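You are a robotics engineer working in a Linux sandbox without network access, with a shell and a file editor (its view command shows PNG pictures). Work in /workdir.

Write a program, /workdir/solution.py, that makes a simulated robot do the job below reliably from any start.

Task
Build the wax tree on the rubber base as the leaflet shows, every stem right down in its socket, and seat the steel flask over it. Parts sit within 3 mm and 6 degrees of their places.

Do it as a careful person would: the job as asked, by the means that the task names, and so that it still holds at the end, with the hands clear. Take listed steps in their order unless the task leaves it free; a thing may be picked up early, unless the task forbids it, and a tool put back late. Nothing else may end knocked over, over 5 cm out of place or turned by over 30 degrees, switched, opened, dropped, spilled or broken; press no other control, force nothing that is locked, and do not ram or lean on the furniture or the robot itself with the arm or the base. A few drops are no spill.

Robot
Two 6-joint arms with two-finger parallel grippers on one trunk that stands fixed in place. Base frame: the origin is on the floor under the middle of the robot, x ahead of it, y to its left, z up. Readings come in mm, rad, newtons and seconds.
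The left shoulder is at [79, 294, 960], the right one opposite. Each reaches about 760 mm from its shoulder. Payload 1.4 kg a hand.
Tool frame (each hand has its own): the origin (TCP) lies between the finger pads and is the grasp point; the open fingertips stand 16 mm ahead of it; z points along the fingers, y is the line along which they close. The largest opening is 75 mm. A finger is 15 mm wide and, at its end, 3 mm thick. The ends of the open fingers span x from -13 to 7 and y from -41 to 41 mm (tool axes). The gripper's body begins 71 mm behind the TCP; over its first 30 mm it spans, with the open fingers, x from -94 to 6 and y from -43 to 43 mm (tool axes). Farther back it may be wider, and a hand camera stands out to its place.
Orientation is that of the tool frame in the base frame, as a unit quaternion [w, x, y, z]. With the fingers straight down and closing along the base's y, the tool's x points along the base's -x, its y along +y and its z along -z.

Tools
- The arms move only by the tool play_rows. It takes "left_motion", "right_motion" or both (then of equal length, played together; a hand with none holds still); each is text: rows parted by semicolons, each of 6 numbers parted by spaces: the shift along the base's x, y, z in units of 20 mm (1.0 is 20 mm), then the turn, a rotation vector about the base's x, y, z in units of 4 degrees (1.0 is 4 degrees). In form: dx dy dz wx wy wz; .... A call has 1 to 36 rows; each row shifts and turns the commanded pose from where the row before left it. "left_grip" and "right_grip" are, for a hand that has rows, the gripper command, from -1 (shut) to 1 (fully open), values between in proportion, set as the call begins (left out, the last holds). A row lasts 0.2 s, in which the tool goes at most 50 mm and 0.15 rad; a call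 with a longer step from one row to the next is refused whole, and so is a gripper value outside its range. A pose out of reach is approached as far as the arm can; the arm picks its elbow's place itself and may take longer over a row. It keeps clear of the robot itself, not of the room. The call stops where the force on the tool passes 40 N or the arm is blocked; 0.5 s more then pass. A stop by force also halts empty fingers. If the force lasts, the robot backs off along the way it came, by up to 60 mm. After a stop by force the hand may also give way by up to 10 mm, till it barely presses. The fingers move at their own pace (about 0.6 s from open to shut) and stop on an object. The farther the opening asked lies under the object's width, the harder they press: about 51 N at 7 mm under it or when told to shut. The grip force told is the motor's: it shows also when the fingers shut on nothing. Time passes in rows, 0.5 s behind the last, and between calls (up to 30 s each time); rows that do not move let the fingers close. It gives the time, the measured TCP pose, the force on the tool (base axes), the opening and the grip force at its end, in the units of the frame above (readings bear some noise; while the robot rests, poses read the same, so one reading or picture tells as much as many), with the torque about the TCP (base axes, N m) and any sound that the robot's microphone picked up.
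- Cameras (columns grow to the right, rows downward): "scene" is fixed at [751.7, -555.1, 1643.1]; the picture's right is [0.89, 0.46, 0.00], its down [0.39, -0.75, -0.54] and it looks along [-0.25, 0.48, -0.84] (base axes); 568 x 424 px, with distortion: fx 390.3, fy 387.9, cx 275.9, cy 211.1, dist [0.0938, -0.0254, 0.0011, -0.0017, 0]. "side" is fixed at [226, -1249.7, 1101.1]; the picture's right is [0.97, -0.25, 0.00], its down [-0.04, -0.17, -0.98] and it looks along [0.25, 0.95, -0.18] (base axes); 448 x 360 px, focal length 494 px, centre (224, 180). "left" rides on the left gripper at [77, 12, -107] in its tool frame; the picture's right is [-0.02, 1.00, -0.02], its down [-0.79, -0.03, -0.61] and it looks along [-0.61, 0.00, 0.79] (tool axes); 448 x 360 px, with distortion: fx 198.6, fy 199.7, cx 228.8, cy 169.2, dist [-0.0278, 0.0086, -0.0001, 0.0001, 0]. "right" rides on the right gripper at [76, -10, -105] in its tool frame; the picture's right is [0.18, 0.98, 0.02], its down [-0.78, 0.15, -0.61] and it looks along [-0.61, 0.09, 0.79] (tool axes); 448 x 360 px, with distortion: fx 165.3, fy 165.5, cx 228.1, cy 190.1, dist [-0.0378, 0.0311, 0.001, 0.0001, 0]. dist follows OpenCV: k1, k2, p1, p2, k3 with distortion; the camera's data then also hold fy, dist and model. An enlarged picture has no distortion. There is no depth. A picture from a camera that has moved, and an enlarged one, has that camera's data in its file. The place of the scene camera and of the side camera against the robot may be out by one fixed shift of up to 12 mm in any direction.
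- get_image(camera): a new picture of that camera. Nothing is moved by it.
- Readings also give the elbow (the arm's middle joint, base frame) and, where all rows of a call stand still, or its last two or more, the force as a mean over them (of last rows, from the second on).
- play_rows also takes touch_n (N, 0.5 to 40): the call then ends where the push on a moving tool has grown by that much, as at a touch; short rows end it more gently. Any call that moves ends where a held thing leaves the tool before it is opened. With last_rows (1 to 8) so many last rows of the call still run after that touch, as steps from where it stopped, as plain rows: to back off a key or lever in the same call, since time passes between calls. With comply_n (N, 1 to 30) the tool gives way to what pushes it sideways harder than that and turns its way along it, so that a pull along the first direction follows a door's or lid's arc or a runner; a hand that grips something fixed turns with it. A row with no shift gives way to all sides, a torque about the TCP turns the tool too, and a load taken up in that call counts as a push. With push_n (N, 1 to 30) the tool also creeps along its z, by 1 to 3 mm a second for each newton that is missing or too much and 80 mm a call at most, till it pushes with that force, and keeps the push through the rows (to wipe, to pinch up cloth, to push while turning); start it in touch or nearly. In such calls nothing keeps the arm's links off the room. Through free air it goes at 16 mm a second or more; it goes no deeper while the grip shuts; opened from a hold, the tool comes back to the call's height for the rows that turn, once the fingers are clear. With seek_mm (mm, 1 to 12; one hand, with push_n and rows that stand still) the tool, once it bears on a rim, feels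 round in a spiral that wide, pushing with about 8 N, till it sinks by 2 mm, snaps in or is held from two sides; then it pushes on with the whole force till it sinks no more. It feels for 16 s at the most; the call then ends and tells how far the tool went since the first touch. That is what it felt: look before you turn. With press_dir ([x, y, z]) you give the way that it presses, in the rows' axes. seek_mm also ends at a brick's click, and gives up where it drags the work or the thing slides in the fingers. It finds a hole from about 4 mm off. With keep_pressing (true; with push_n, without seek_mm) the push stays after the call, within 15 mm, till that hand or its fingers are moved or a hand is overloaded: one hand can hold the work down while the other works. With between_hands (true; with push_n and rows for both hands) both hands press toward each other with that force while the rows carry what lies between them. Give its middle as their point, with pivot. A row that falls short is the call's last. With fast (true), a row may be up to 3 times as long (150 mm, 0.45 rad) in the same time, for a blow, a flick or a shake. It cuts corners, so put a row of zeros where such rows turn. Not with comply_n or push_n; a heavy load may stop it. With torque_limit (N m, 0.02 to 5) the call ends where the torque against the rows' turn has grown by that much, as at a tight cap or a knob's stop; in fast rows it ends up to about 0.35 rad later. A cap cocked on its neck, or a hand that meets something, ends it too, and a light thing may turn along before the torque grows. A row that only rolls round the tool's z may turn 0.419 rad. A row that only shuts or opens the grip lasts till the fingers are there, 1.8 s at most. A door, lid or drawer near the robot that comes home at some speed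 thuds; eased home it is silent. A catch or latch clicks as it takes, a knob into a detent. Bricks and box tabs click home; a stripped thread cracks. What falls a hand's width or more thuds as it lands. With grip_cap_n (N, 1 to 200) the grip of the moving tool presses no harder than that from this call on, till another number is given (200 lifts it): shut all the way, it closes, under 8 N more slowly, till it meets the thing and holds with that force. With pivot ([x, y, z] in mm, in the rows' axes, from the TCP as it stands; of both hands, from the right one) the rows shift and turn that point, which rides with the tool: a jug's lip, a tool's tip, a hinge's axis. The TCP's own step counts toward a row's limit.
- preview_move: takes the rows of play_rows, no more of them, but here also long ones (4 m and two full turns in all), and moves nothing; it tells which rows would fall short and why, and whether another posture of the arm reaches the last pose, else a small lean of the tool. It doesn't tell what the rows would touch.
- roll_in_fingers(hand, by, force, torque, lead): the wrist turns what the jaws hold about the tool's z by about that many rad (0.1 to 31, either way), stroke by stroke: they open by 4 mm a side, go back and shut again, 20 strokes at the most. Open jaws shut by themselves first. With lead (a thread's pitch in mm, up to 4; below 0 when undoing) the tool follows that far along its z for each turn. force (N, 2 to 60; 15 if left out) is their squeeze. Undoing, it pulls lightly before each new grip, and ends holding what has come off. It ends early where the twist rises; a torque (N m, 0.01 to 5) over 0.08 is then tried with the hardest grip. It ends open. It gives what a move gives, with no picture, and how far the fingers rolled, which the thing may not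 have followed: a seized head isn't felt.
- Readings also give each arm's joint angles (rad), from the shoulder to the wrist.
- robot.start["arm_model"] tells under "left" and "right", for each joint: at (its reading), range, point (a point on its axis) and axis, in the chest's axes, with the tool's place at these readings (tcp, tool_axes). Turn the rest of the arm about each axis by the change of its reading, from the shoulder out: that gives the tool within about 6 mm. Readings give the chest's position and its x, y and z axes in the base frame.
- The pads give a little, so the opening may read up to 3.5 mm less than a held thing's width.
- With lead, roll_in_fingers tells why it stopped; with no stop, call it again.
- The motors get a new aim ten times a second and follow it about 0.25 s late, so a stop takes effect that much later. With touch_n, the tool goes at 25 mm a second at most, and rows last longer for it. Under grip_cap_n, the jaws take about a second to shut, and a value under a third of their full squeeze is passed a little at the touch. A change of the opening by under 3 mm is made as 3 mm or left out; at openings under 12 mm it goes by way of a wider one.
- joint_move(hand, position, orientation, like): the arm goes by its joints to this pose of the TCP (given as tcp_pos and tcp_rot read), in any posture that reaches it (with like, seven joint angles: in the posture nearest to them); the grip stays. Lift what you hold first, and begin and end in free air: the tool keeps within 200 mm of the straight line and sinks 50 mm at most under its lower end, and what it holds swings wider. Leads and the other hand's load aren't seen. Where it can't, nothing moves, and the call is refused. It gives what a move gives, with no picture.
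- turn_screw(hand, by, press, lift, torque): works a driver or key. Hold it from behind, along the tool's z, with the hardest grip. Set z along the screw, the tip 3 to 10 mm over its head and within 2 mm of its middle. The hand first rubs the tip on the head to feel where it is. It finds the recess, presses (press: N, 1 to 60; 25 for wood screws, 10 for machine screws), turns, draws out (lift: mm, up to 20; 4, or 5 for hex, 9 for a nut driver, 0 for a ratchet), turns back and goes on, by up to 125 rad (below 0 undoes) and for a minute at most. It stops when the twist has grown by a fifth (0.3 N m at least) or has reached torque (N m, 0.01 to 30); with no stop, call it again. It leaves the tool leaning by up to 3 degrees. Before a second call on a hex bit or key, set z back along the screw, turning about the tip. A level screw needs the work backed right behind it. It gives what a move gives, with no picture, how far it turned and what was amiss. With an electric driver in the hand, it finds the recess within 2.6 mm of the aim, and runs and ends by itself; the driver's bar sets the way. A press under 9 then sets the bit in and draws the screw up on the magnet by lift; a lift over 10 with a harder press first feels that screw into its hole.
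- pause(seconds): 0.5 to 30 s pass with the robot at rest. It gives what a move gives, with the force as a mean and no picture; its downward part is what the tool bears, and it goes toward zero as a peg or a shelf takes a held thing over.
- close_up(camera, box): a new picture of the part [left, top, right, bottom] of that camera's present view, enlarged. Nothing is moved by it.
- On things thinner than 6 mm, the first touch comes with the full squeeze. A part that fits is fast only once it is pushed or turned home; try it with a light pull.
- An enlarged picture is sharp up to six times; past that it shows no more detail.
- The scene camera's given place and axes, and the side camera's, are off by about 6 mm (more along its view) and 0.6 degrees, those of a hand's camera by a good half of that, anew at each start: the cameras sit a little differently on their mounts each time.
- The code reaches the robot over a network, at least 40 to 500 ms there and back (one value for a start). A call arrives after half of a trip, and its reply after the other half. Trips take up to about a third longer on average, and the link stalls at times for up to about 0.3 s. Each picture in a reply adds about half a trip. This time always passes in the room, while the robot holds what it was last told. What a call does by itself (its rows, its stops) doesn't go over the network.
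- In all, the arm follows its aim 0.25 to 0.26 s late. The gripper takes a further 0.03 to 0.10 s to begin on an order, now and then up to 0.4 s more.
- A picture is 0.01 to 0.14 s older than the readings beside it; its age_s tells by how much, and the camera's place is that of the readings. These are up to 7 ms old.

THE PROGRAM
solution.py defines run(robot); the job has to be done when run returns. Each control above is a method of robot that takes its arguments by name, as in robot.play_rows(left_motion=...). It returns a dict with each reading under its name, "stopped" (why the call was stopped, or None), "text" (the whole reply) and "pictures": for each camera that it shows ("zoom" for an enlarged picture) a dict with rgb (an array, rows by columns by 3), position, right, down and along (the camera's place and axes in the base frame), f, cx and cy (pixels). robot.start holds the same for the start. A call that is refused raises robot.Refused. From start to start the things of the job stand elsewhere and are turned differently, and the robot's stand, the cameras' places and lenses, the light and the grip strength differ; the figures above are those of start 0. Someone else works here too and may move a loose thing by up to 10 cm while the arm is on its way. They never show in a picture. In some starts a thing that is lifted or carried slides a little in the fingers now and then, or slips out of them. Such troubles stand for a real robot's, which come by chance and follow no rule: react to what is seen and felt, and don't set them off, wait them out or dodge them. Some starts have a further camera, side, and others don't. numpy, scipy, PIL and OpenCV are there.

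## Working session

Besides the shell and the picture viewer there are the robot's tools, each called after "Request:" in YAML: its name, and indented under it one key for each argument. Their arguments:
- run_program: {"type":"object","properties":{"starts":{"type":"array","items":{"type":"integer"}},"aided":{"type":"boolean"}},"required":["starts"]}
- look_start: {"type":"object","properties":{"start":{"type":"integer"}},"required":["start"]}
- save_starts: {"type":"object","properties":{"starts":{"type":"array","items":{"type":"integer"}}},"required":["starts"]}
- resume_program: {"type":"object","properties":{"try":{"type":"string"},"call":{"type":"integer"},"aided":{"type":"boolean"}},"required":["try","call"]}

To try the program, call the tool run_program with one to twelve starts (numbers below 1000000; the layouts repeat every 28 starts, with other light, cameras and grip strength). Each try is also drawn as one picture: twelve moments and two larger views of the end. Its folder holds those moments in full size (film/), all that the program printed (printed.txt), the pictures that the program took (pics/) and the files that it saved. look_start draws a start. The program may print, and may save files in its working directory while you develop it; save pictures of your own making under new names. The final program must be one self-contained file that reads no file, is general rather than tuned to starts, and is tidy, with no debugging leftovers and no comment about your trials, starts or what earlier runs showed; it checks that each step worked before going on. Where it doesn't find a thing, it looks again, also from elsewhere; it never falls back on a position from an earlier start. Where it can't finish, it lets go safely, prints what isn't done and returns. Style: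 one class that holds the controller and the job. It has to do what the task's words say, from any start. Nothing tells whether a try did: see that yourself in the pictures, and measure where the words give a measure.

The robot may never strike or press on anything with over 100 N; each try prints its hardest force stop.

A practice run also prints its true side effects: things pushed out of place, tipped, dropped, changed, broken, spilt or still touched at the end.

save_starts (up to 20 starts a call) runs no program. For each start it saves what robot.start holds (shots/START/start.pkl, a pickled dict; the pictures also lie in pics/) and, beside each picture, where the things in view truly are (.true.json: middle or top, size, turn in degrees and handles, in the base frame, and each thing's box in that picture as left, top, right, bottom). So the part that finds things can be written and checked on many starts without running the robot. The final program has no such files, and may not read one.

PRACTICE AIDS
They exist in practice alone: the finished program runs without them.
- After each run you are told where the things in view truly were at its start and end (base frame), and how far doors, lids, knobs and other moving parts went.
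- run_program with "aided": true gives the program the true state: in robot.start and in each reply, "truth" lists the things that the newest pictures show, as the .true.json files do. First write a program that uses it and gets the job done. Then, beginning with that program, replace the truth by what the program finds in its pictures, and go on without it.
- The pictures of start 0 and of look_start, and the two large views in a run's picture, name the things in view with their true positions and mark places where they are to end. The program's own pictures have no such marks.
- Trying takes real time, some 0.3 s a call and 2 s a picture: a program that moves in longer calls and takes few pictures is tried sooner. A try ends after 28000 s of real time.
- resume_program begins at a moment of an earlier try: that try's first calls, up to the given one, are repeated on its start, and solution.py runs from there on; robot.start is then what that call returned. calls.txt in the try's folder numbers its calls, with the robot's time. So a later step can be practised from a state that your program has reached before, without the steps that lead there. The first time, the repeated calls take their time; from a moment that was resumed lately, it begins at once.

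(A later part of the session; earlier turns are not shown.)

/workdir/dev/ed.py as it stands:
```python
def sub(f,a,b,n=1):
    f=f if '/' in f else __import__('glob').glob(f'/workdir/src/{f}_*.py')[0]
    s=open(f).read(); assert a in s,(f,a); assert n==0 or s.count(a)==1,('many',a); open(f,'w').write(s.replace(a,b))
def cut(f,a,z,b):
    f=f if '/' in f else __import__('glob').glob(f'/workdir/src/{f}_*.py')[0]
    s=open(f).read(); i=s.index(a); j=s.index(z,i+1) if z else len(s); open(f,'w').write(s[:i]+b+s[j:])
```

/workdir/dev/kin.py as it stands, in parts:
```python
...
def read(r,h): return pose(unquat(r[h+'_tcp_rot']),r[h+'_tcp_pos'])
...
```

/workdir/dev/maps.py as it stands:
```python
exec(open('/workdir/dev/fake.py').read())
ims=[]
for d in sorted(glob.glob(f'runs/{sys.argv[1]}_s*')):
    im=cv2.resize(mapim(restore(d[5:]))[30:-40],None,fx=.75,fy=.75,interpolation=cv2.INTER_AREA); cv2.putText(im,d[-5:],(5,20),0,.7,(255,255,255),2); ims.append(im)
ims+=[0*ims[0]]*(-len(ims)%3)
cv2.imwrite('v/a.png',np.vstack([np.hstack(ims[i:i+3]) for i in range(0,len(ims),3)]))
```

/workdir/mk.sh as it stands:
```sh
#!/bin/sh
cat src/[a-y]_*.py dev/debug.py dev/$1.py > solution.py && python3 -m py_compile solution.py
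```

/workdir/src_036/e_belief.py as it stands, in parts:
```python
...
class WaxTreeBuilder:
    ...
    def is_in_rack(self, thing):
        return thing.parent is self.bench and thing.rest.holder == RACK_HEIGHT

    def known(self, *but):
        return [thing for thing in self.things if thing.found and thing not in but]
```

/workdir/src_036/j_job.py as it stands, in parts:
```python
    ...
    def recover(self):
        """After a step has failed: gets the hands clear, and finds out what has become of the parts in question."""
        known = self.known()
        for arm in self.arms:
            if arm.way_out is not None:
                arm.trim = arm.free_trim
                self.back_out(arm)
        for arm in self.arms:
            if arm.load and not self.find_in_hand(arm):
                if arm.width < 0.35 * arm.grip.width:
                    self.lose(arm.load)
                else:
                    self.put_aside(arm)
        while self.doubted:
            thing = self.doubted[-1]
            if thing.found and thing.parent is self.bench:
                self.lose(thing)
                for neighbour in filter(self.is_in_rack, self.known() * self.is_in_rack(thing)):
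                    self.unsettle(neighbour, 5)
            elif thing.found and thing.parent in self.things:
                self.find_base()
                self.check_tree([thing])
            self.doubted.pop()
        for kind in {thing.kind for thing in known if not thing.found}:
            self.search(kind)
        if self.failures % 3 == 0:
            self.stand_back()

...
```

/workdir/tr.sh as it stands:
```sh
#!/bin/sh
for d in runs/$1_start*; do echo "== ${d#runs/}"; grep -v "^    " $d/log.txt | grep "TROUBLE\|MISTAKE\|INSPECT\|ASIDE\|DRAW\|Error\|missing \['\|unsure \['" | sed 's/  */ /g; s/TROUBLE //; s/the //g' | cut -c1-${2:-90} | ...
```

View /workdir/v/a.png

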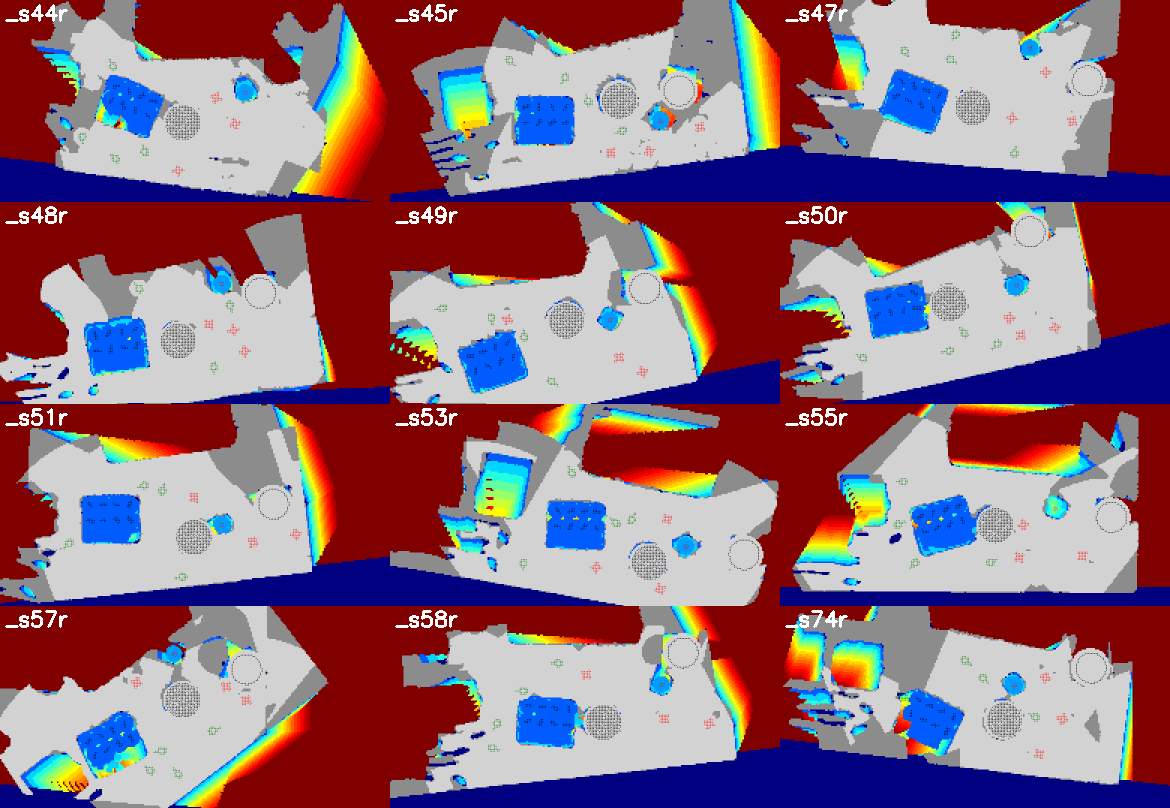

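View /workdir/v/b.png

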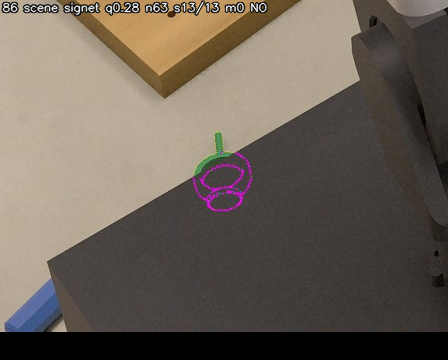

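```bash
cd /workdir && ./mk.sh x6 && rm -rf src_036 && cp -r src src_037
```

```text
(no output)
```

Request:
run_program:
  starts: [44,45,47,49,50,51,53,55,74,48,57,58]

```text
start 44: the program ran to its end; ended at 1042 s after 594 calls; force stops 0; side effects: none; picture: runs/037_start44/film.png
truly, at the start (base frame, mm): rubber sprue base middle [471.0, 42.0, 741.0], turned 23.0 degrees; square wax sprue middle [570.0, -167.0, 798.0], turned 103.0 degrees; wax sprue hub middle [554.0, -69.0, 747.0], turned -113.0 degrees; signet ring pattern middle [664.0, 279.0, 734.0], turned -61.0 degrees; signet ring pattern middle [418.0, 377.0, 734.0], turned 91.0 degrees; signet ring pattern middle [355.0, 271.0, 734.0], turned -42.0 degrees; signet ring pattern middle [381.0, 169.0, 734.0], turned -75.0 degrees; wax sprue hub middle [312.0, 59.0, 747.0], turned 99.0 degrees; wide band pattern middle [593.0, 262.0, 755.0], turned -81.0 degrees; wide band pattern middle [528.0, 241.0, 755.0], turned -165.0 degrees; wide band pattern middle [543.0, 140.0, 755.0], turned -98.0 degrees; wide band pattern middle [560.0, 181.0, 755.0], turned -55.0 degrees; wax sprue hub middle [466.0, -133.0, 747.0], turned 107.0 degrees; solitaire pattern middle [495.0, 159.0, 755.0], turned -137.0 degrees; solitaire pattern middle [512.0, 200.0, 755.0], turned -175.0 degrees; solitaire pattern middle [545.0, 282.0, 755.0], turned -38.0 degrees
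truly, at the end (base frame, mm): rubber sprue base middle [385.0, 94.0, 741.0], turned -46.0 degrees; square wax sprue middle [385.0, 94.0, 796.0], turned 137.0 degrees; wax sprue hub middle [385.0, 94.0, 769.0], turned -42.0 degrees; signet ring pattern middle [612.0, -21.0, 744.0], turned 53.0 degrees; signet ring pattern middle [369.0, 77.0, 774.0], turned 48.0 degrees; signet ring pattern middle [402.0, 79.0, 774.0], turned 138.0 degrees; signet ring pattern middle [368.0, 109.0, 774.0], turned 138.0 degrees; wax sprue hub middle [312.0, 59.0, 747.0], turned 99.0 degrees; wide band pattern middle [593.0, 262.0, 755.0], turned -81.0 degrees; wide band pattern middle [528.0, 241.0, 755.0], turned -165.0 degrees; wide band pattern middle [543.0, 140.0, 755.0], turned -98.0 degrees; wide band pattern middle [560.0, 181.0, 755.0], turned -55.0 degrees; wax sprue hub middle [466.0, -133.0, 747.0], turned 107.0 degrees; solitaire pattern middle [495.0, 159.0, 755.0], turned -137.0 degrees; solitaire pattern middle [512.0, 200.0, 755.0], turned -175.0 degrees; solitaire pattern middle [545.0, 282.0, 755.0], turned -38.0 degrees
Not done (the signet ring is not where it was). Not in place: flask, hub, hub, signet ring, wide band, solitaire, wide band, solitaire, wide band, solitaire, wide band, solitaire.
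TypeError: can't multiply sequence by non-int of type 'numpy.bool'
seated 5 calls 594 time 1203 wait 987

start 45: the program ran to its end; ended at 186 s after 137 calls; force stops 0; side effects: none; picture: runs/037_start45/film.png
truly, at the start (base frame, mm): rubber sprue base middle [544.0, -108.0, 748.0], turned -101.0 degrees; square wax sprue middle [477.0, -247.0, 806.0], turned 146.0 degrees; wax sprue hub middle [460.0, -376.0, 754.0], turned 57.0 degrees; signet ring pattern middle [615.0, 78.0, 741.0], turned 62.0 degrees; signet ring pattern middle [443.0, -113.0, 741.0], turned 22.0 degrees; signet ring pattern middle [672.0, 255.0, 741.0], turned 139.0 degrees; signet ring pattern middle [547.0, -3.0, 741.0], turned -70.0 degrees; wax sprue hub middle [376.0, -210.0, 754.0], turned 114.0 degrees; wide band pattern middle [470.0, 160.0, 762.0], turned -31.0 degrees; wide band pattern middle [522.0, 204.0, 762.0], turned -71.0 degrees; wide band pattern middle [470.0, 116.0, 762.0], turned 121.0 degrees; wide band pattern middle [522.0, 160.0, 762.0], turned -1.0 degrees; wax sprue hub middle [371.0, -81.0, 754.0], turned 139.0 degrees; solitaire pattern middle [470.0, 204.0, 763.0], turned 96.0 degrees; solitaire pattern middle [470.0, 72.0, 763.0], turned 106.0 degrees; solitaire pattern middle [522.0, 116.0, 763.0], turned 16.0 degrees
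truly, at the end (base frame, mm): rubber sprue base middle [537.0, -106.0, 748.0], turned -96.0 degrees; square wax sprue middle [477.0, -247.0, 806.0], turned 146.0 degrees; wax sprue hub middle [460.0, -376.0, 754.0], turned 57.0 degrees; signet ring pattern middle [615.0, 78.0, 741.0], turned 62.0 degrees; signet ring pattern middle [443.0, -113.0, 741.0], turned 22.0 degrees; signet ring pattern middle [672.0, 255.0, 741.0], turned 139.0 degrees; signet ring pattern middle [547.0, -3.0, 741.0], turned -70.0 degrees; wax sprue hub middle [376.0, -210.0, 754.0], turned 114.0 degrees; wide band pattern middle [470.0, 160.0, 762.0], turned -31.0 degrees; wide band pattern middle [522.0, 204.0, 762.0], turned -71.0 degrees; wide band pattern middle [470.0, 116.0, 762.0], turned 121.0 degrees; wide band pattern middle [522.0, 160.0, 762.0], turned -1.0 degrees; wax sprue hub middle [371.0, -81.0, 754.0], turned 139.0 degrees; solitaire pattern middle [470.0, 204.0, 763.0], turned 96.0 degrees; solitaire pattern middle [470.0, 72.0, 763.0], turned 106.0 degrees; solitaire pattern middle [522.0, 116.0, 763.0], turned 16.0 degrees
Not done (the right arm was stopped: stopped in row 9 (right hand): the held thing left the tool; the commanded pose is now the measured one). Not in place: flask, sprue, hub, hub, hub, signet ring, wide band, solitaire, signet ring, wide band, solitaire, signet ring, wide band, solitaire, signet ring, wide band, solitaire.
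TypeError: can't multiply sequence by non-int of type 'numpy.bool'
seated 0 calls 137 time 233 wait 147

start 47: the program ran to its end; ended at 1652 s after 811 calls; force stops 0; side effects: none; picture: runs/037_start47/film.png
truly, at the start (base frame, mm): rubber sprue base middle [511.0, 6.0, 761.0], turned 19.0 degrees; square wax sprue middle [710.0, -184.0, 818.0], turned -158.0 degrees; wax sprue hub middle [477.0, -124.0, 767.0], turned -7.0 degrees; signet ring pattern middle [750.0, 68.0, 753.0], turned 58.0 degrees; signet ring pattern middle [669.0, 76.0, 753.0], turned 146.0 degrees; signet ring pattern middle [695.0, 231.0, 753.0], turned 125.0 degrees; signet ring pattern middle [365.0, -133.0, 753.0], turned -100.0 degrees; wax sprue hub middle [467.0, -325.0, 767.0], turned 57.0 degrees; wide band pattern middle [549.0, 262.0, 774.0], turned -67.0 degrees; wide band pattern middle [568.0, 161.0, 774.0], turned 69.0 degrees; wide band pattern middle [520.0, 179.0, 774.0], turned 34.0 degrees; wide band pattern middle [583.0, 203.0, 774.0], turned -157.0 degrees; wax sprue hub middle [630.0, -235.0, 767.0], turned 92.0 degrees; solitaire pattern middle [598.0, 244.0, 775.0], turned 25.0 degrees; solitaire pattern middle [553.0, 120.0, 775.0], turned 142.0 degrees; solitaire pattern middle [504.0, 138.0, 775.0], turned 18.0 degrees
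truly, at the end (base frame, mm): rubber sprue base middle [422.0, 35.0, 761.0], turned -33.0 degrees; square wax sprue middle [422.0, 35.0, 816.0], turned 147.0 degrees; wax sprue hub middle [477.0, -124.0, 767.0], turned -7.0 degrees; signet ring pattern middle [670.0, 63.0, 753.0], turned 63.0 degrees; signet ring pattern middle [434.0, 54.0, 793.0], turned -123.0 degrees; signet ring pattern middle [409.0, 16.0, 793.0], turned 57.0 degrees; signet ring pattern middle [403.0, 48.0, 793.0], turned 147.0 degrees; wax sprue hub middle [467.0, -325.0, 767.0], turned 57.0 degrees; wide band pattern middle [548.0, 264.0, 774.0], turned -68.0 degrees; wide band pattern middle [565.0, 163.0, 774.0], turned 67.0 degrees; wide band pattern middle [517.0, 183.0, 774.0], turned 33.0 degrees; wide band pattern middle [581.0, 204.0, 774.0], turned -158.0 degrees; wax sprue hub middle [422.0, 35.0, 789.0], turned 147.0 degrees; solitaire pattern middle [597.0, 245.0, 775.0], turned 24.0 degrees; solitaire pattern middle [549.0, 122.0, 775.0], turned 140.0 degrees; solitaire pattern middle [501.0, 141.0, 775.0], turned 17.0 degrees
Not done (the left arm does not reach that far). Not in place: flask, hub, hub, signet ring, wide band, solitaire, wide band, solitaire, wide band, solitaire, wide band, solitaire.
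KeyError: 'gave up'
seated 5 calls 811 time 1666 wait 1417

start 49: the program ran to its end; ended at 1992 s after 1174 calls; force stops 0; side effects: none; picture: runs/037_start49/film.png
truly, at the start (base frame, mm): rubber sprue base middle [473.0, 59.0, 743.0], turned -34.0 degrees; square wax sprue middle [476.0, -87.0, 801.0], turned -115.0 degrees; wax sprue hub middle [478.0, 256.0, 749.0], turned 155.0 degrees; signet ring pattern middle [425.0, 201.0, 736.0], turned -84.0 degrees; signet ring pattern middle [515.0, 478.0, 736.0], turned 11.0 degrees; signet ring pattern middle [269.0, 104.0, 736.0], turned 148.0 degrees; signet ring pattern middle [479.0, 307.0, 736.0], turned 100.0 degrees; wax sprue hub middle [302.0, -194.0, 749.0], turned 109.0 degrees; wide band pattern middle [308.0, 361.0, 757.0], turned -177.0 degrees; wide band pattern middle [372.0, 337.0, 757.0], turned 104.0 degrees; wide band pattern middle [357.0, 379.0, 757.0], turned -85.0 degrees; wide band pattern middle [338.0, 278.0, 757.0], turned 155.0 degrees; wax sprue hub middle [351.0, -116.0, 749.0], turned -131.0 degrees; solitaire pattern middle [354.0, 237.0, 758.0], turned -9.0 degrees; solitaire pattern middle [323.0, 319.0, 758.0], turned -126.0 degrees; solitaire pattern middle [387.0, 296.0, 758.0], turned 6.0 degrees
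truly, at the end (base frame, mm): rubber sprue base middle [379.0, 43.0, 743.0], turned -24.0 degrees; square wax sprue middle [380.0, 43.0, 799.0], turned -114.0 degrees; wax sprue hub middle [380.0, 44.0, 839.0], turned 156.0 degrees; signet ring pattern middle [371.0, 22.0, 776.0], turned 66.0 degrees; signet ring pattern middle [400.0, 34.0, 776.0], turned 156.0 degrees; signet ring pattern middle [389.0, 64.0, 776.0], turned -114.0 degrees; signet ring pattern middle [359.0, 53.0, 776.0], turned -24.0 degrees; wax sprue hub middle [380.0, 43.0, 805.0], turned 156.0 degrees; wide band pattern middle [388.0, 63.0, 809.0], turned -114.0 degrees; wide band pattern middle [371.0, 23.0, 809.0], turned 66.0 degrees; wide band pattern middle [400.0, 35.0, 809.0], turned 156.0 degrees; wide band pattern middle [360.0, 52.0, 809.0], turned 156.0 degrees; wax sprue hub middle [380.0, 43.0, 771.0], turned -24.0 degrees; solitaire pattern middle [388.0, 64.0, 843.0], turned 66.0 degrees; solitaire pattern middle [359.0, 53.0, 843.0], turned 156.0 degrees; solitaire pattern middle [371.0, 23.0, 843.0], turned -114.0 degrees
The tree is built and the flask is seated.
seated 17 calls 1174 time 2731 wait 2322

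start 50: the program ran to its end; ended at 722 s after 486 calls; force stops 0; side effects: none; picture: runs/037_start50/film.png
truly, at the start (base frame, mm): rubber sprue base middle [537.0, 75.0, 744.0], turned -84.0 degrees; square wax sprue middle [596.0, -150.0, 801.0], turned 101.0 degrees; wax sprue hub middle [456.0, -279.0, 750.0], turned -75.0 degrees; signet ring pattern middle [397.0, -81.0, 736.0], turned 43.0 degrees; signet ring pattern middle [442.0, 28.0, 736.0], turned -52.0 degrees; signet ring pattern middle [358.0, 368.0, 736.0], turned -27.0 degrees; signet ring pattern middle [377.0, 81.0, 736.0], turned 10.0 degrees; wax sprue hub middle [489.0, -126.0, 750.0], turned 82.0 degrees; wide band pattern middle [499.0, 313.0, 757.0], turned 128.0 degrees; wide band pattern middle [506.0, 270.0, 757.0], turned 14.0 degrees; wide band pattern middle [573.0, 192.0, 757.0], turned -129.0 degrees; wide band pattern middle [522.0, 183.0, 757.0], turned 91.0 degrees; wax sprue hub middle [430.0, -164.0, 750.0], turned -41.0 degrees; solitaire pattern middle [550.0, 322.0, 758.0], turned 114.0 degrees; solitaire pattern middle [557.0, 279.0, 758.0], turned -44.0 degrees; solitaire pattern middle [565.0, 235.0, 758.0], turned -108.0 degrees
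truly, at the end (base frame, mm): rubber sprue base middle [355.0, -2.0, 744.0], turned -48.0 degrees; square wax sprue middle [355.0, -2.0, 799.0], turned 133.0 degrees; wax sprue hub middle [456.0, -279.0, 750.0], turned -75.0 degrees; signet ring pattern middle [371.0, 14.0, 776.0], turned 44.0 degrees; signet ring pattern middle [370.0, -19.0, 776.0], turned -46.0 degrees; signet ring pattern middle [343.0, 120.0, 736.0], turned -107.0 degrees; signet ring pattern middle [339.0, 14.0, 776.0], turned 133.0 degrees; wax sprue hub middle [489.0, -126.0, 750.0], turned 82.0 degrees; wide band pattern middle [499.0, 313.0, 757.0], turned 128.0 degrees; wide band pattern middle [506.0, 270.0, 757.0], turned 14.0 degrees; wide band pattern middle [573.0, 192.0, 757.0], turned -129.0 degrees; wide band pattern middle [522.0, 183.0, 757.0], turned 91.0 degrees; wax sprue hub middle [355.0, -2.0, 772.0], turned -46.0 degrees; solitaire pattern middle [550.0, 322.0, 758.0], turned 114.0 degrees; solitaire pattern middle [557.0, 279.0, 758.0], turned -44.0 degrees; solitaire pattern middle [565.0, 235.0, 758.0], turned -108.0 degrees
Not done (no clear way for the right arm). Not in place: flask, hub, hub, wide band, solitaire, wide band, solitaire, wide band, solitaire, signet ring, wide band, solitaire.
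TypeError: can't multiply sequence by non-int of type 'numpy.bool'
seated 5 calls 486 time 854 wait 714

start 51: the program ran to its end; ended at 1901 s after 1092 calls; force stops 0; side effects: none; picture: runs/037_start51/film.png
truly, at the start (base frame, mm): rubber sprue base middle [426.0, -1.0, 749.0], turned 150.0 degrees; square wax sprue middle [467.0, -95.0, 806.0], turned 3.0 degrees; wax sprue hub middle [433.0, -342.0, 755.0], turned -168.0 degrees; signet ring pattern middle [294.0, 45.0, 742.0], turned 13.0 degrees; signet ring pattern middle [600.0, 168.0, 742.0], turned 15.0 degrees; signet ring pattern middle [589.0, 101.0, 742.0], turned 75.0 degrees; signet ring pattern middle [407.0, 419.0, 742.0], turned 47.0 degrees; wax sprue hub middle [407.0, -198.0, 755.0], turned 60.0 degrees; wide band pattern middle [486.0, 343.0, 763.0], turned -112.0 degrees; wide band pattern middle [539.0, 212.0, 763.0], turned -31.0 degrees; wide band pattern middle [487.0, 255.0, 763.0], turned -129.0 degrees; wide band pattern middle [487.0, 211.0, 763.0], turned 38.0 degrees; wax sprue hub middle [559.0, -2.0, 755.0], turned -142.0 degrees; solitaire pattern middle [538.0, 344.0, 763.0], turned 41.0 degrees; solitaire pattern middle [538.0, 300.0, 763.0], turned -99.0 degrees; solitaire pattern middle [539.0, 256.0, 763.0], turned -110.0 degrees
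truly, at the end (base frame, mm): rubber sprue base middle [358.0, -42.0, 749.0], turned 119.0 degrees; square wax sprue middle [358.0, -41.0, 805.0], turned 29.0 degrees; wax sprue hub middle [358.0, -40.0, 845.0], turned -61.0 degrees; signet ring pattern middle [378.0, -30.0, 782.0], turned 30.0 degrees; signet ring pattern middle [369.0, -61.0, 782.0], turned 120.0 degrees; signet ring pattern middle [347.0, -21.0, 782.0], turned -60.0 degrees; signet ring pattern middle [338.0, -52.0, 782.0], turned -150.0 degrees; wax sprue hub middle [358.0, -41.0, 811.0], turned 30.0 degrees; wide band pattern middle [377.0, -30.0, 815.0], turned -150.0 degrees; wide band pattern middle [339.0, -52.0, 815.0], turned -150.0 degrees; wide band pattern middle [347.0, -22.0, 815.0], turned 120.0 degrees; wide band pattern middle [369.0, -60.0, 815.0], turned -60.0 degrees; wax sprue hub middle [358.0, -41.0, 777.0], turned -150.0 degrees; solitaire pattern middle [378.0, -29.0, 849.0], turned 29.0 degrees; solitaire pattern middle [339.0, -51.0, 849.0], turned 29.0 degrees; solitaire pattern middle [369.0, -60.0, 849.0], turned 119.0 degrees
The tree is built and the flask is seated.
seated 17 calls 1092 time 2553 wait 2204

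start 53: the program ran to its end; ended at 389 s after 266 calls; force stops 0; side effects: none; picture: runs/037_start53/film.png
truly, at the start (base frame, mm): rubber sprue base middle [355.0, -221.0, 745.0], turned -30.0 degrees; square wax sprue middle [408.0, -343.0, 803.0], turned 123.0 degrees; wax sprue hub middle [498.0, -280.0, 751.0], turned -58.0 degrees; signet ring pattern middle [345.0, 199.0, 738.0], turned 90.0 degrees; signet ring pattern middle [489.0, -104.0, 738.0], turned -41.0 degrees; signet ring pattern middle [657.0, 42.0, 738.0], turned -63.0 degrees; signet ring pattern middle [501.0, -164.0, 738.0], turned -116.0 degrees; wax sprue hub middle [337.0, -44.0, 751.0], turned -2.0 degrees; wide band pattern middle [525.0, 41.0, 759.0], turned 113.0 degrees; wide band pattern middle [473.0, 43.0, 759.0], turned 157.0 degrees; wide band pattern middle [472.0, -1.0, 759.0], turned 136.0 degrees; wide band pattern middle [522.0, -47.0, 759.0], turned 79.0 degrees; wax sprue hub middle [265.0, -257.0, 751.0], turned 111.0 degrees; solitaire pattern middle [527.0, 85.0, 759.0], turned -145.0 degrees; solitaire pattern middle [524.0, -3.0, 759.0], turned 103.0 degrees; solitaire pattern middle [475.0, 87.0, 759.0], turned -104.0 degrees
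truly, at the end (base frame, mm): rubber sprue base middle [324.0, 46.0, 745.0], turned -44.0 degrees; square wax sprue middle [324.0, 46.0, 801.0], turned -134.0 degrees; wax sprue hub middle [324.0, 46.0, 773.0], turned 46.0 degrees; signet ring pattern middle [345.0, 199.0, 738.0], turned 90.0 degrees; signet ring pattern middle [441.0, -122.0, 738.0], turned -119.0 degrees; signet ring pattern middle [657.0, 42.0, 738.0], turned -63.0 degrees; signet ring pattern middle [501.0, -164.0, 738.0], turned -116.0 degrees; wax sprue hub middle [337.0, -44.0, 751.0], turned -2.0 degrees; wide band pattern middle [525.0, 41.0, 759.0], turned 113.0 degrees; wide band pattern middle [473.0, 43.0, 759.0], turned 157.0 degrees; wide band pattern middle [472.0, -1.0, 759.0], turned 136.0 degrees; wide band pattern middle [522.0, -47.0, 759.0], turned 79.0 degrees; wax sprue hub middle [265.0, -257.0, 751.0], turned 111.0 degrees; solitaire pattern middle [527.0, 85.0, 759.0], turned -145.0 degrees; solitaire pattern middle [524.0, -3.0, 759.0], turned 103.0 degrees; solitaire pattern middle [475.0, 87.0, 759.0], turned -104.0 degrees
Not done (the signet ring is not where it was). Not in place: flask, hub, hub, signet ring, wide band, solitaire, signet ring, wide band, solitaire, signet ring, wide band, solitaire, signet ring, wide band, solitaire.
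TypeError: can't multiply sequence by non-int of type 'numpy.bool'
seated 2 calls 266 time 508 wait 368

start 55: the program ran to its end; ended at 1874 s after 1044 calls; force stops 0; side effects: none; picture: runs/037_start55/film.png
truly, at the start (base frame, mm): rubber sprue base middle [472.0, -73.0, 741.0], turned -81.0 degrees; square wax sprue middle [526.0, -273.0, 799.0], turned 75.0 degrees; wax sprue hub middle [366.0, -151.0, 747.0], turned -56.0 degrees; signet ring pattern middle [346.0, 201.0, 734.0], turned 47.0 degrees; signet ring pattern middle [622.0, 238.0, 734.0], turned -1.0 degrees; signet ring pattern middle [481.0, 247.0, 734.0], turned -156.0 degrees; signet ring pattern middle [351.0, -60.0, 734.0], turned -154.0 degrees; wax sprue hub middle [368.0, -361.0, 747.0], turned 39.0 degrees; wide band pattern middle [505.0, 178.0, 755.0], turned 134.0 degrees; wide band pattern middle [477.0, 79.0, 755.0], turned 152.0 degrees; wide band pattern middle [539.0, 50.0, 755.0], turned 124.0 degrees; wide band pattern middle [527.0, 93.0, 755.0], turned -43.0 degrees; wax sprue hub middle [473.0, -165.0, 747.0], turned 10.0 degrees; solitaire pattern middle [455.0, 164.0, 755.0], turned 76.0 degrees; solitaire pattern middle [516.0, 135.0, 755.0], turned -13.0 degrees; solitaire pattern middle [488.0, 37.0, 755.0], turned 21.0 degrees
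truly, at the end (base frame, mm): rubber sprue base middle [329.0, 27.0, 741.0], turned -44.0 degrees; square wax sprue middle [329.0, 27.0, 797.0], turned 136.0 degrees; wax sprue hub middle [329.0, 28.0, 803.0], turned -43.0 degrees; signet ring pattern middle [346.0, 12.0, 774.0], turned -43.0 degrees; signet ring pattern middle [313.0, 43.0, 774.0], turned 137.0 degrees; signet ring pattern middle [313.0, 11.0, 774.0], turned 47.0 degrees; signet ring pattern middle [345.0, 44.0, 774.0], turned -133.0 degrees; wax sprue hub middle [329.0, 27.0, 837.0], turned 46.0 degrees; wide band pattern middle [313.0, 42.0, 807.0], turned 137.0 degrees; wide band pattern middle [345.0, 12.0, 807.0], turned 137.0 degrees; wide band pattern middle [314.0, 12.0, 807.0], turned -133.0 degrees; wax sprue hub middle [329.0, 28.0, 769.0], turned 47.0 degrees; solitaire pattern middle [344.0, 43.0, 841.0], turned -134.0 degrees; solitaire pattern middle [313.0, 11.0, 841.0], turned -134.0 degrees; solitaire pattern middle [344.0, 12.0, 841.0], turned -44.0 degrees; solitaire pattern middle [312.0, 42.0, 841.0], turned 136.0 degrees
The tree is built and the flask is seated.
seated 17 calls 1044 time 2586 wait 2143

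start 74: the program ran to its end; ended at 1924 s after 1072 calls; force stops 0; side effects: none; picture: runs/037_start74/film.png
truly, at the start (base frame, mm): rubber sprue base middle [499.0, -87.0, 751.0], turned 155.0 degrees; square wax sprue middle [614.0, -119.0, 809.0], turned 118.0 degrees; wax sprue hub middle [390.0, -207.0, 757.0], turned 123.0 degrees; signet ring pattern middle [564.0, 246.0, 744.0], turned 151.0 degrees; signet ring pattern middle [690.0, 43.0, 744.0], turned 145.0 degrees; signet ring pattern middle [514.0, -185.0, 744.0], turned -24.0 degrees; signet ring pattern middle [633.0, -18.0, 744.0], turned 139.0 degrees; wax sprue hub middle [644.0, -221.0, 757.0], turned -16.0 degrees; wide band pattern middle [541.0, 161.0, 765.0], turned -99.0 degrees; wide band pattern middle [522.0, 121.0, 765.0], turned -81.0 degrees; wide band pattern middle [504.0, 81.0, 765.0], turned -18.0 degrees; wide band pattern middle [457.0, 103.0, 765.0], turned 161.0 degrees; wax sprue hub middle [508.0, -282.0, 757.0], turned 167.0 degrees; solitaire pattern middle [559.0, 201.0, 765.0], turned 50.0 degrees; solitaire pattern middle [511.0, 223.0, 765.0], turned 177.0 degrees; solitaire pattern middle [493.0, 183.0, 765.0], turned -99.0 degrees
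truly, at the end (base frame, mm): rubber sprue base middle [398.0, -310.0, 751.0], turned 46.0 degrees; square wax sprue middle [398.0, -311.0, 807.0], turned 137.0 degrees; wax sprue hub middle [399.0, -311.0, 847.0], turned 137.0 degrees; signet ring pattern middle [383.0, -327.0, 784.0], turned -133.0 degrees; signet ring pattern middle [415.0, -326.0, 784.0], turned -43.0 degrees; signet ring pattern middle [382.0, -295.0, 784.0], turned 137.0 degrees; signet ring pattern middle [414.0, -294.0, 784.0], turned -133.0 degrees; wax sprue hub middle [398.0, -311.0, 779.0], turned 47.0 degrees; wide band pattern middle [384.0, -326.0, 817.0], turned -133.0 degrees; wide band pattern middle [415.0, -325.0, 817.0], turned 137.0 degrees; wide band pattern middle [414.0, -295.0, 817.0], turned 47.0 degrees; wide band pattern middle [383.0, -295.0, 817.0], turned 137.0 degrees; wax sprue hub middle [399.0, -311.0, 813.0], turned 137.0 degrees; solitaire pattern middle [472.0, -249.0, 748.0], turned -30.0 degrees; solitaire pattern middle [508.0, 222.0, 765.0], turned 176.0 degrees; solitaire pattern middle [490.0, 182.0, 765.0], turned -100.0 degrees
Not done (the left arm was stopped: stopped in row 29 (left hand): the held thing left the tool; the commanded pose is now the measured one). Not in place: flask, solitaire, solitaire, solitaire, solitaire.
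TypeError: can't multiply sequence by non-int of type 'numpy.bool'
seated 12 calls 1072 time 2206 wait 1916

start 48: the program ran to its end; ended at 434 s after 277 calls; force stops 0; side effects: none; picture: runs/037_start48/film.png
truly, at the start (base frame, mm): rubber sprue base middle [406.0, 52.0, 743.0], turned 137.0 degrees; square wax sprue middle [597.0, -95.0, 800.0], turned -81.0 degrees; wax sprue hub middle [441.0, -133.0, 749.0], turned -78.0 degrees; signet ring pattern middle [248.0, 332.0, 735.0], turned -115.0 degrees; signet ring pattern middle [314.0, -67.0, 735.0], turned 92.0 degrees; signet ring pattern middle [586.0, 186.0, 735.0], turned -49.0 degrees; signet ring pattern middle [519.0, -123.0, 735.0], turned 104.0 degrees; wax sprue hub middle [461.0, -51.0, 749.0], turned -49.0 degrees; wide band pattern middle [380.0, 276.0, 756.0], turned -1.0 degrees; wide band pattern middle [431.0, 284.0, 756.0], turned 145.0 degrees; wide band pattern middle [425.0, 327.0, 756.0], turned 16.0 degrees; wide band pattern middle [393.0, 189.0, 756.0], turned 164.0 degrees; wax sprue hub middle [370.0, -170.0, 749.0], turned -174.0 degrees; solitaire pattern middle [386.0, 233.0, 757.0], turned 79.0 degrees; solitaire pattern middle [374.0, 320.0, 757.0], turned -92.0 degrees; solitaire pattern middle [438.0, 240.0, 757.0], turned -1.0 degrees
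truly, at the end (base frame, mm): rubber sprue base middle [399.0, 45.0, 743.0], turned 137.0 degrees; square wax sprue middle [535.0, 94.0, 792.0], turned -12.0 degrees; wax sprue hub middle [441.0, -133.0, 749.0], turned -78.0 degrees; signet ring pattern middle [248.0, 332.0, 735.0], turned -115.0 degrees; signet ring pattern middle [314.0, -67.0, 735.0], turned 92.0 degrees; signet ring pattern middle [586.0, 186.0, 735.0], turned -49.0 degrees; signet ring pattern middle [519.0, -123.0, 735.0], turned 104.0 degrees; wax sprue hub middle [461.0, -51.0, 749.0], turned -49.0 degrees; wide band pattern middle [380.0, 276.0, 756.0], turned -1.0 degrees; wide band pattern middle [431.0, 284.0, 756.0], turned 145.0 degrees; wide band pattern middle [425.0, 327.0, 756.0], turned 16.0 degrees; wide band pattern middle [393.0, 189.0, 756.0], turned 164.0 degrees; wax sprue hub middle [370.0, -170.0, 749.0], turned -174.0 degrees; solitaire pattern middle [386.0, 233.0, 757.0], turned 79.0 degrees; solitaire pattern middle [374.0, 320.0, 757.0], turned -92.0 degrees; solitaire pattern middle [438.0, 240.0, 757.0], turned -1.0 degrees
Not done (the right arm does not reach that far). Not in place: flask, sprue, hub, hub, hub, signet ring, wide band, solitaire, signet ring, wide band, solitaire, signet ring, wide band, solitaire, signet ring, wide band, solitaire.
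TypeError: can't multiply sequence by non-int of type 'numpy.bool'
seated 0 calls 277 time 516 wait 407

start 57: the program ran to its end; ended at 816 s after 524 calls; force stops 0; side effects: none; picture: runs/037_start57/film.png
truly, at the start (base frame, mm): rubber sprue base middle [558.0, 45.0, 759.0], turned 135.0 degrees; square wax sprue middle [712.0, 74.0, 816.0], turned 175.0 degrees; wax sprue hub middle [558.0, -167.0, 765.0], turned -124.0 degrees; signet ring pattern middle [388.0, 120.0, 751.0], turned 12.0 degrees; signet ring pattern middle [459.0, -62.0, 751.0], turned -156.0 degrees; signet ring pattern middle [327.0, 158.0, 751.0], turned -42.0 degrees; signet ring pattern middle [317.0, 63.0, 751.0], turned -46.0 degrees; wax sprue hub middle [616.0, 199.0, 765.0], turned 77.0 degrees; wide band pattern middle [458.0, 279.0, 772.0], turned 20.0 degrees; wide band pattern middle [411.0, 256.0, 772.0], turned 51.0 degrees; wide band pattern middle [430.0, 217.0, 772.0], turned -147.0 degrees; wide band pattern middle [420.0, 358.0, 772.0], turned 139.0 degrees; wax sprue hub middle [604.0, -100.0, 765.0], turned 50.0 degrees; solitaire pattern middle [392.0, 296.0, 773.0], turned -40.0 degrees; solitaire pattern middle [439.0, 318.0, 773.0], turned 69.0 degrees; solitaire pattern middle [373.0, 336.0, 773.0], turned 163.0 degrees
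truly, at the end (base frame, mm): rubber sprue base middle [392.0, 10.0, 759.0], turned 53.0 degrees; square wax sprue middle [392.0, 10.0, 814.0], turned 143.0 degrees; wax sprue hub middle [558.0, -167.0, 765.0], turned -124.0 degrees; signet ring pattern middle [409.0, -5.0, 791.0], turned 140.0 degrees; signet ring pattern middle [447.0, 123.0, 751.0], turned 155.0 degrees; signet ring pattern middle [374.0, 24.0, 791.0], turned -40.0 degrees; signet ring pattern middle [378.0, -8.0, 791.0], turned -130.0 degrees; wax sprue hub middle [616.0, 199.0, 765.0], turned 77.0 degrees; wide band pattern middle [458.0, 279.0, 772.0], turned 20.0 degrees; wide band pattern middle [411.0, 256.0, 772.0], turned 51.0 degrees; wide band pattern middle [430.0, 217.0, 772.0], turned -147.0 degrees; wide band pattern middle [420.0, 358.0, 772.0], turned 139.0 degrees; wax sprue hub middle [392.0, 10.0, 787.0], turned 50.0 degrees; solitaire pattern middle [392.0, 296.0, 773.0], turned -40.0 degrees; solitaire pattern middle [439.0, 318.0, 773.0], turned 69.0 degrees; solitaire pattern middle [373.0, 336.0, 773.0], turned 163.0 degrees
Not done (the left hand does not get round the signet ring). Not in place: flask, hub, hub, wide band, solitaire, wide band, solitaire, wide band, solitaire, signet ring, wide band, solitaire.
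TypeError: can't multiply sequence by non-int of type 'numpy.bool'
seated 5 calls 524 time 1005 wait 824

start 58: the program ran to its end; ended at 1113 s after 623 calls; force stops 1, the hardest at 40 N; side effects: tree signet2 is still touched; picture: runs/037_start58/film.png
truly, at the start (base frame, mm): rubber sprue base middle [491.0, -58.0, 741.0], turned 44.0 degrees; square wax sprue middle [620.0, -249.0, 799.0], turned -108.0 degrees; wax sprue hub middle [649.0, 3.0, 747.0], turned -36.0 degrees; signet ring pattern middle [397.0, 306.0, 734.0], turned 160.0 degrees; signet ring pattern middle [590.0, 218.0, 734.0], turned 3.0 degrees; signet ring pattern middle [687.0, 103.0, 734.0], turned 0.0 degrees; signet ring pattern middle [476.0, 301.0, 734.0], turned 61.0 degrees; wax sprue hub middle [507.0, -260.0, 747.0], turned 47.0 degrees; wide band pattern middle [487.0, 152.0, 755.0], turned -27.0 degrees; wide band pattern middle [536.0, 104.0, 755.0], turned -125.0 degrees; wide band pattern middle [484.0, 108.0, 755.0], turned 62.0 degrees; wide band pattern middle [481.0, 64.0, 755.0], turned -96.0 degrees; wax sprue hub middle [493.0, -410.0, 747.0], turned 162.0 degrees; solitaire pattern middle [543.0, 191.0, 756.0], turned -100.0 degrees; solitaire pattern middle [539.0, 148.0, 756.0], turned -82.0 degrees; solitaire pattern middle [491.0, 196.0, 756.0], turned 102.0 degrees
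truly, at the end (base frame, mm): rubber sprue base middle [386.0, -33.0, 741.0], turned 43.0 degrees; square wax sprue middle [387.0, -33.0, 797.0], turned -46.0 degrees; wax sprue hub middle [649.0, 3.0, 747.0], turned -36.0 degrees; signet ring pattern middle [402.0, -50.0, 774.0], turned -46.0 degrees; signet ring pattern middle [370.0, -17.0, 774.0], turned 134.0 degrees; signet ring pattern middle [303.0, -121.0, 941.0], turned -97.0 degrees; signet ring pattern middle [370.0, -49.0, 774.0], turned 44.0 degrees; wax sprue hub middle [386.0, -33.0, 769.0], turned 134.0 degrees; wide band pattern middle [465.0, 152.0, 755.0], turned -22.0 degrees; wide band pattern middle [517.0, 109.0, 755.0], turned -120.0 degrees; wide band pattern middle [466.0, 108.0, 755.0], turned 67.0 degrees; wide band pattern middle [466.0, 64.0, 755.0], turned -91.0 degrees; wax sprue hub middle [493.0, -410.0, 747.0], turned 162.0 degrees; solitaire pattern middle [517.0, 197.0, 756.0], turned -95.0 degrees; solitaire pattern middle [516.0, 154.0, 756.0], turned -94.0 degrees; solitaire pattern middle [465.0, 196.0, 756.0], turned 107.0 degrees
Not done (the right arm was stopped: stopped in row 2 (left hand): the held thing left the tool; the commanded pose is now the measured one). Not in place: flask, hub, hub, wide band, solitaire, wide band, solitaire, wide band, solitaire, signet ring, wide band, solitaire.
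TypeError: can't multiply sequence by non-int of type 'numpy.bool'
seated 5 calls 623 time 1262 wait 1052
```

```bash
cd /workdir && export OMP_NUM_THREADS=1 OPENBLAS_NUM_THREADS=1 && cat > /tmp/e.py <<'E'
exec(open('/workdir/dev/ed.py').read())
sub('j',"for neighbour in filter(self.is_in_rack, self.known() * self.is_in_rack(thing)):","for neighbour in filter(self.is_in_rack, self.known() if self.is_in_rack(thing) else ()):")
E
python3 /tmp/e.py; grep -h -B4 "^TypeError" runs/037_start*/log.txt | grep -v "~\|\^" | sort | uniq -c | cut -c1-170; ./tr.sh 037 60
```

```text
      8     axes = [Y] + arm.grip.rough * [X, Z, unit(X + Z), unit(X - Z)]
      8   File "solution.py", line 1192, in find_in_hand
      7 --
      8 TypeError: can't multiply sequence by non-int of type 'numpy.bool'
== 037_start44
missing [] unsure ['flask'];[426] signet ring is not where it was;[579] signet ring is not where it was;ASIDE signet ring inf;ASIDE signet ring 1.0428544057636642;TypeError: can't multiply sequence by non-int of type 'numpy;
== 037_start45
missing [] unsure ['flask'];[125] right arm was stopped: stopped in row 9 (right hand): ;ASIDE base 1.3697307448340807;TypeError: can't multiply sequence by non-int of type 'numpy;
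== 037_start47
MISTAKE sprue [ 713. -186. 820.] False;[268] sprue sits badly;INSPECT signet ring;[439] no hand could take signet ring;DRAW signet ring [702. 229. 750.] left 0.0 [-0. 0.9 0.5 14.6;[452] signet ring is not where it was;INSPECT signet ring;[467] no hand could take signet ring;DRAW signet ring [703. 229. 750.] left 0.0 [-0.6 -0.4 0.7 15;[492] no hand could take signet ring;INSPECT signet ring;[569] no hand could take signet ring;DRAW signet ring [674. 74. 750.] left 0.0 [-0.8 0.1 0.5 9. 1;[590] no hand could take signet ring;INSPECT signet ring;[651] no hand could take signet ring;DRAW signet ring [756. 64. 749.] left 0.0 [ -0. 0.6 0.8 3.7 ;[670] no hand could take signet ring;INSPECT signet ring;[676] no hand could take signet ring;DRAW signet ring [743. 68. 749.] left 0.0 [ -0. 0.6 0.8 3.7 ;[698] no hand could take signet ring;INSPECT signet ring;[703] no hand could take signet ring;DRAW signet ring [710. 71. 750.] left 0.0 [ -0.7 0.4 0.6 3.6;[726] no hand could take signet ring;INSPECT signet ring;[738] no hand could take signet ring;DRAW signet ring [694. 74. 749.] left 0.0 [-0. -0.9 0.5 14.5;[766] no hand could take signet ring;[779] left hand does not get round signet ring;[790] signet ring lies otherwise than it seemed;[806] left arm does not reach that far;KeyError: 'gave up';
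== 037_start48
MISTAKE wide band [ 376. -578. 756.] False;MISTAKE signet ring [247. 333. 736.] False;missing ['signet ring'] unsure [];[265] right arm does not reach that far;ASIDE sprue 2.4923309901803066;TypeError: can't multiply sequence by non-int of type 'numpy;
== 037_start49
[294] signet ring sits badly;[367] right hand did not get hold of signet ring;[546] right hand did not get hold of signet ring;
== 037_start50
[476] no clear way for right arm;ASIDE signet ring 1.6618297686781092;TypeError: can't multiply sequence by non-int of type 'numpy;
== 037_start51
[367] signet ring is not where it was;
== 037_start53
[254] signet ring is not where it was;ASIDE signet ring 1.7886386154744742;TypeError: can't multiply sequence by non-int of type 'numpy;
== 037_start55
missing [] unsure ['sprue'];[888] solitaire is not where it was;
== 037_start57
[511] left hand does not get round signet ring;ASIDE signet ring 1.5777787851238734;TypeError: can't multiply sequence by non-int of type 'numpy;
== 037_start58
INSPECT signet ring;[469] no hand could take signet ring;DRAW signet ring [686. 88. 732.] left 0.0 [-0.8 -0.4 0.5 14.;[482] left arm does not reach that far;DRAW signet ring [688. 88. 732.] left 0.0 [ 0.9 -0.4 -0.1 9.;[529] no hand could take signet ring;[547] signet ring is not where it was;[570] left arm was stopped: stopped in row 1 (left hand): fo;[610] right arm was stopped: stopped in row 2 (left hand): h;ASIDE signet ring inf;ASIDE signet ring 1.1788626494994139;TypeError: can't multiply sequence by non-int of type 'numpy;
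== 037_start74
missing [] unsure ['solitaire', 'signet ring'];INSPECT signet ring;[442] no hand could take signet ring;INSPECT signet ring;[553] no hand could take signet ring;DRAW signet ring [689. 24. 742.] left 0.0 [ 0.9 0.3 -0.3 8.9;[573] no hand could take signet ring;ASIDE signet ring 2.0700814136926193;[623] a signet ring was missing;ASIDE wide band 0.9639634323319467;[897] a wide band was missing;[915] left hand did not get hold of wide band;[1058] left arm was stopped: stopped in row 29 (left hand): ;ASIDE solitaire inf;ASIDE solitaire 1.2072583816387255;TypeError: can't multiply sequence by non-int of type 'numpy;
```

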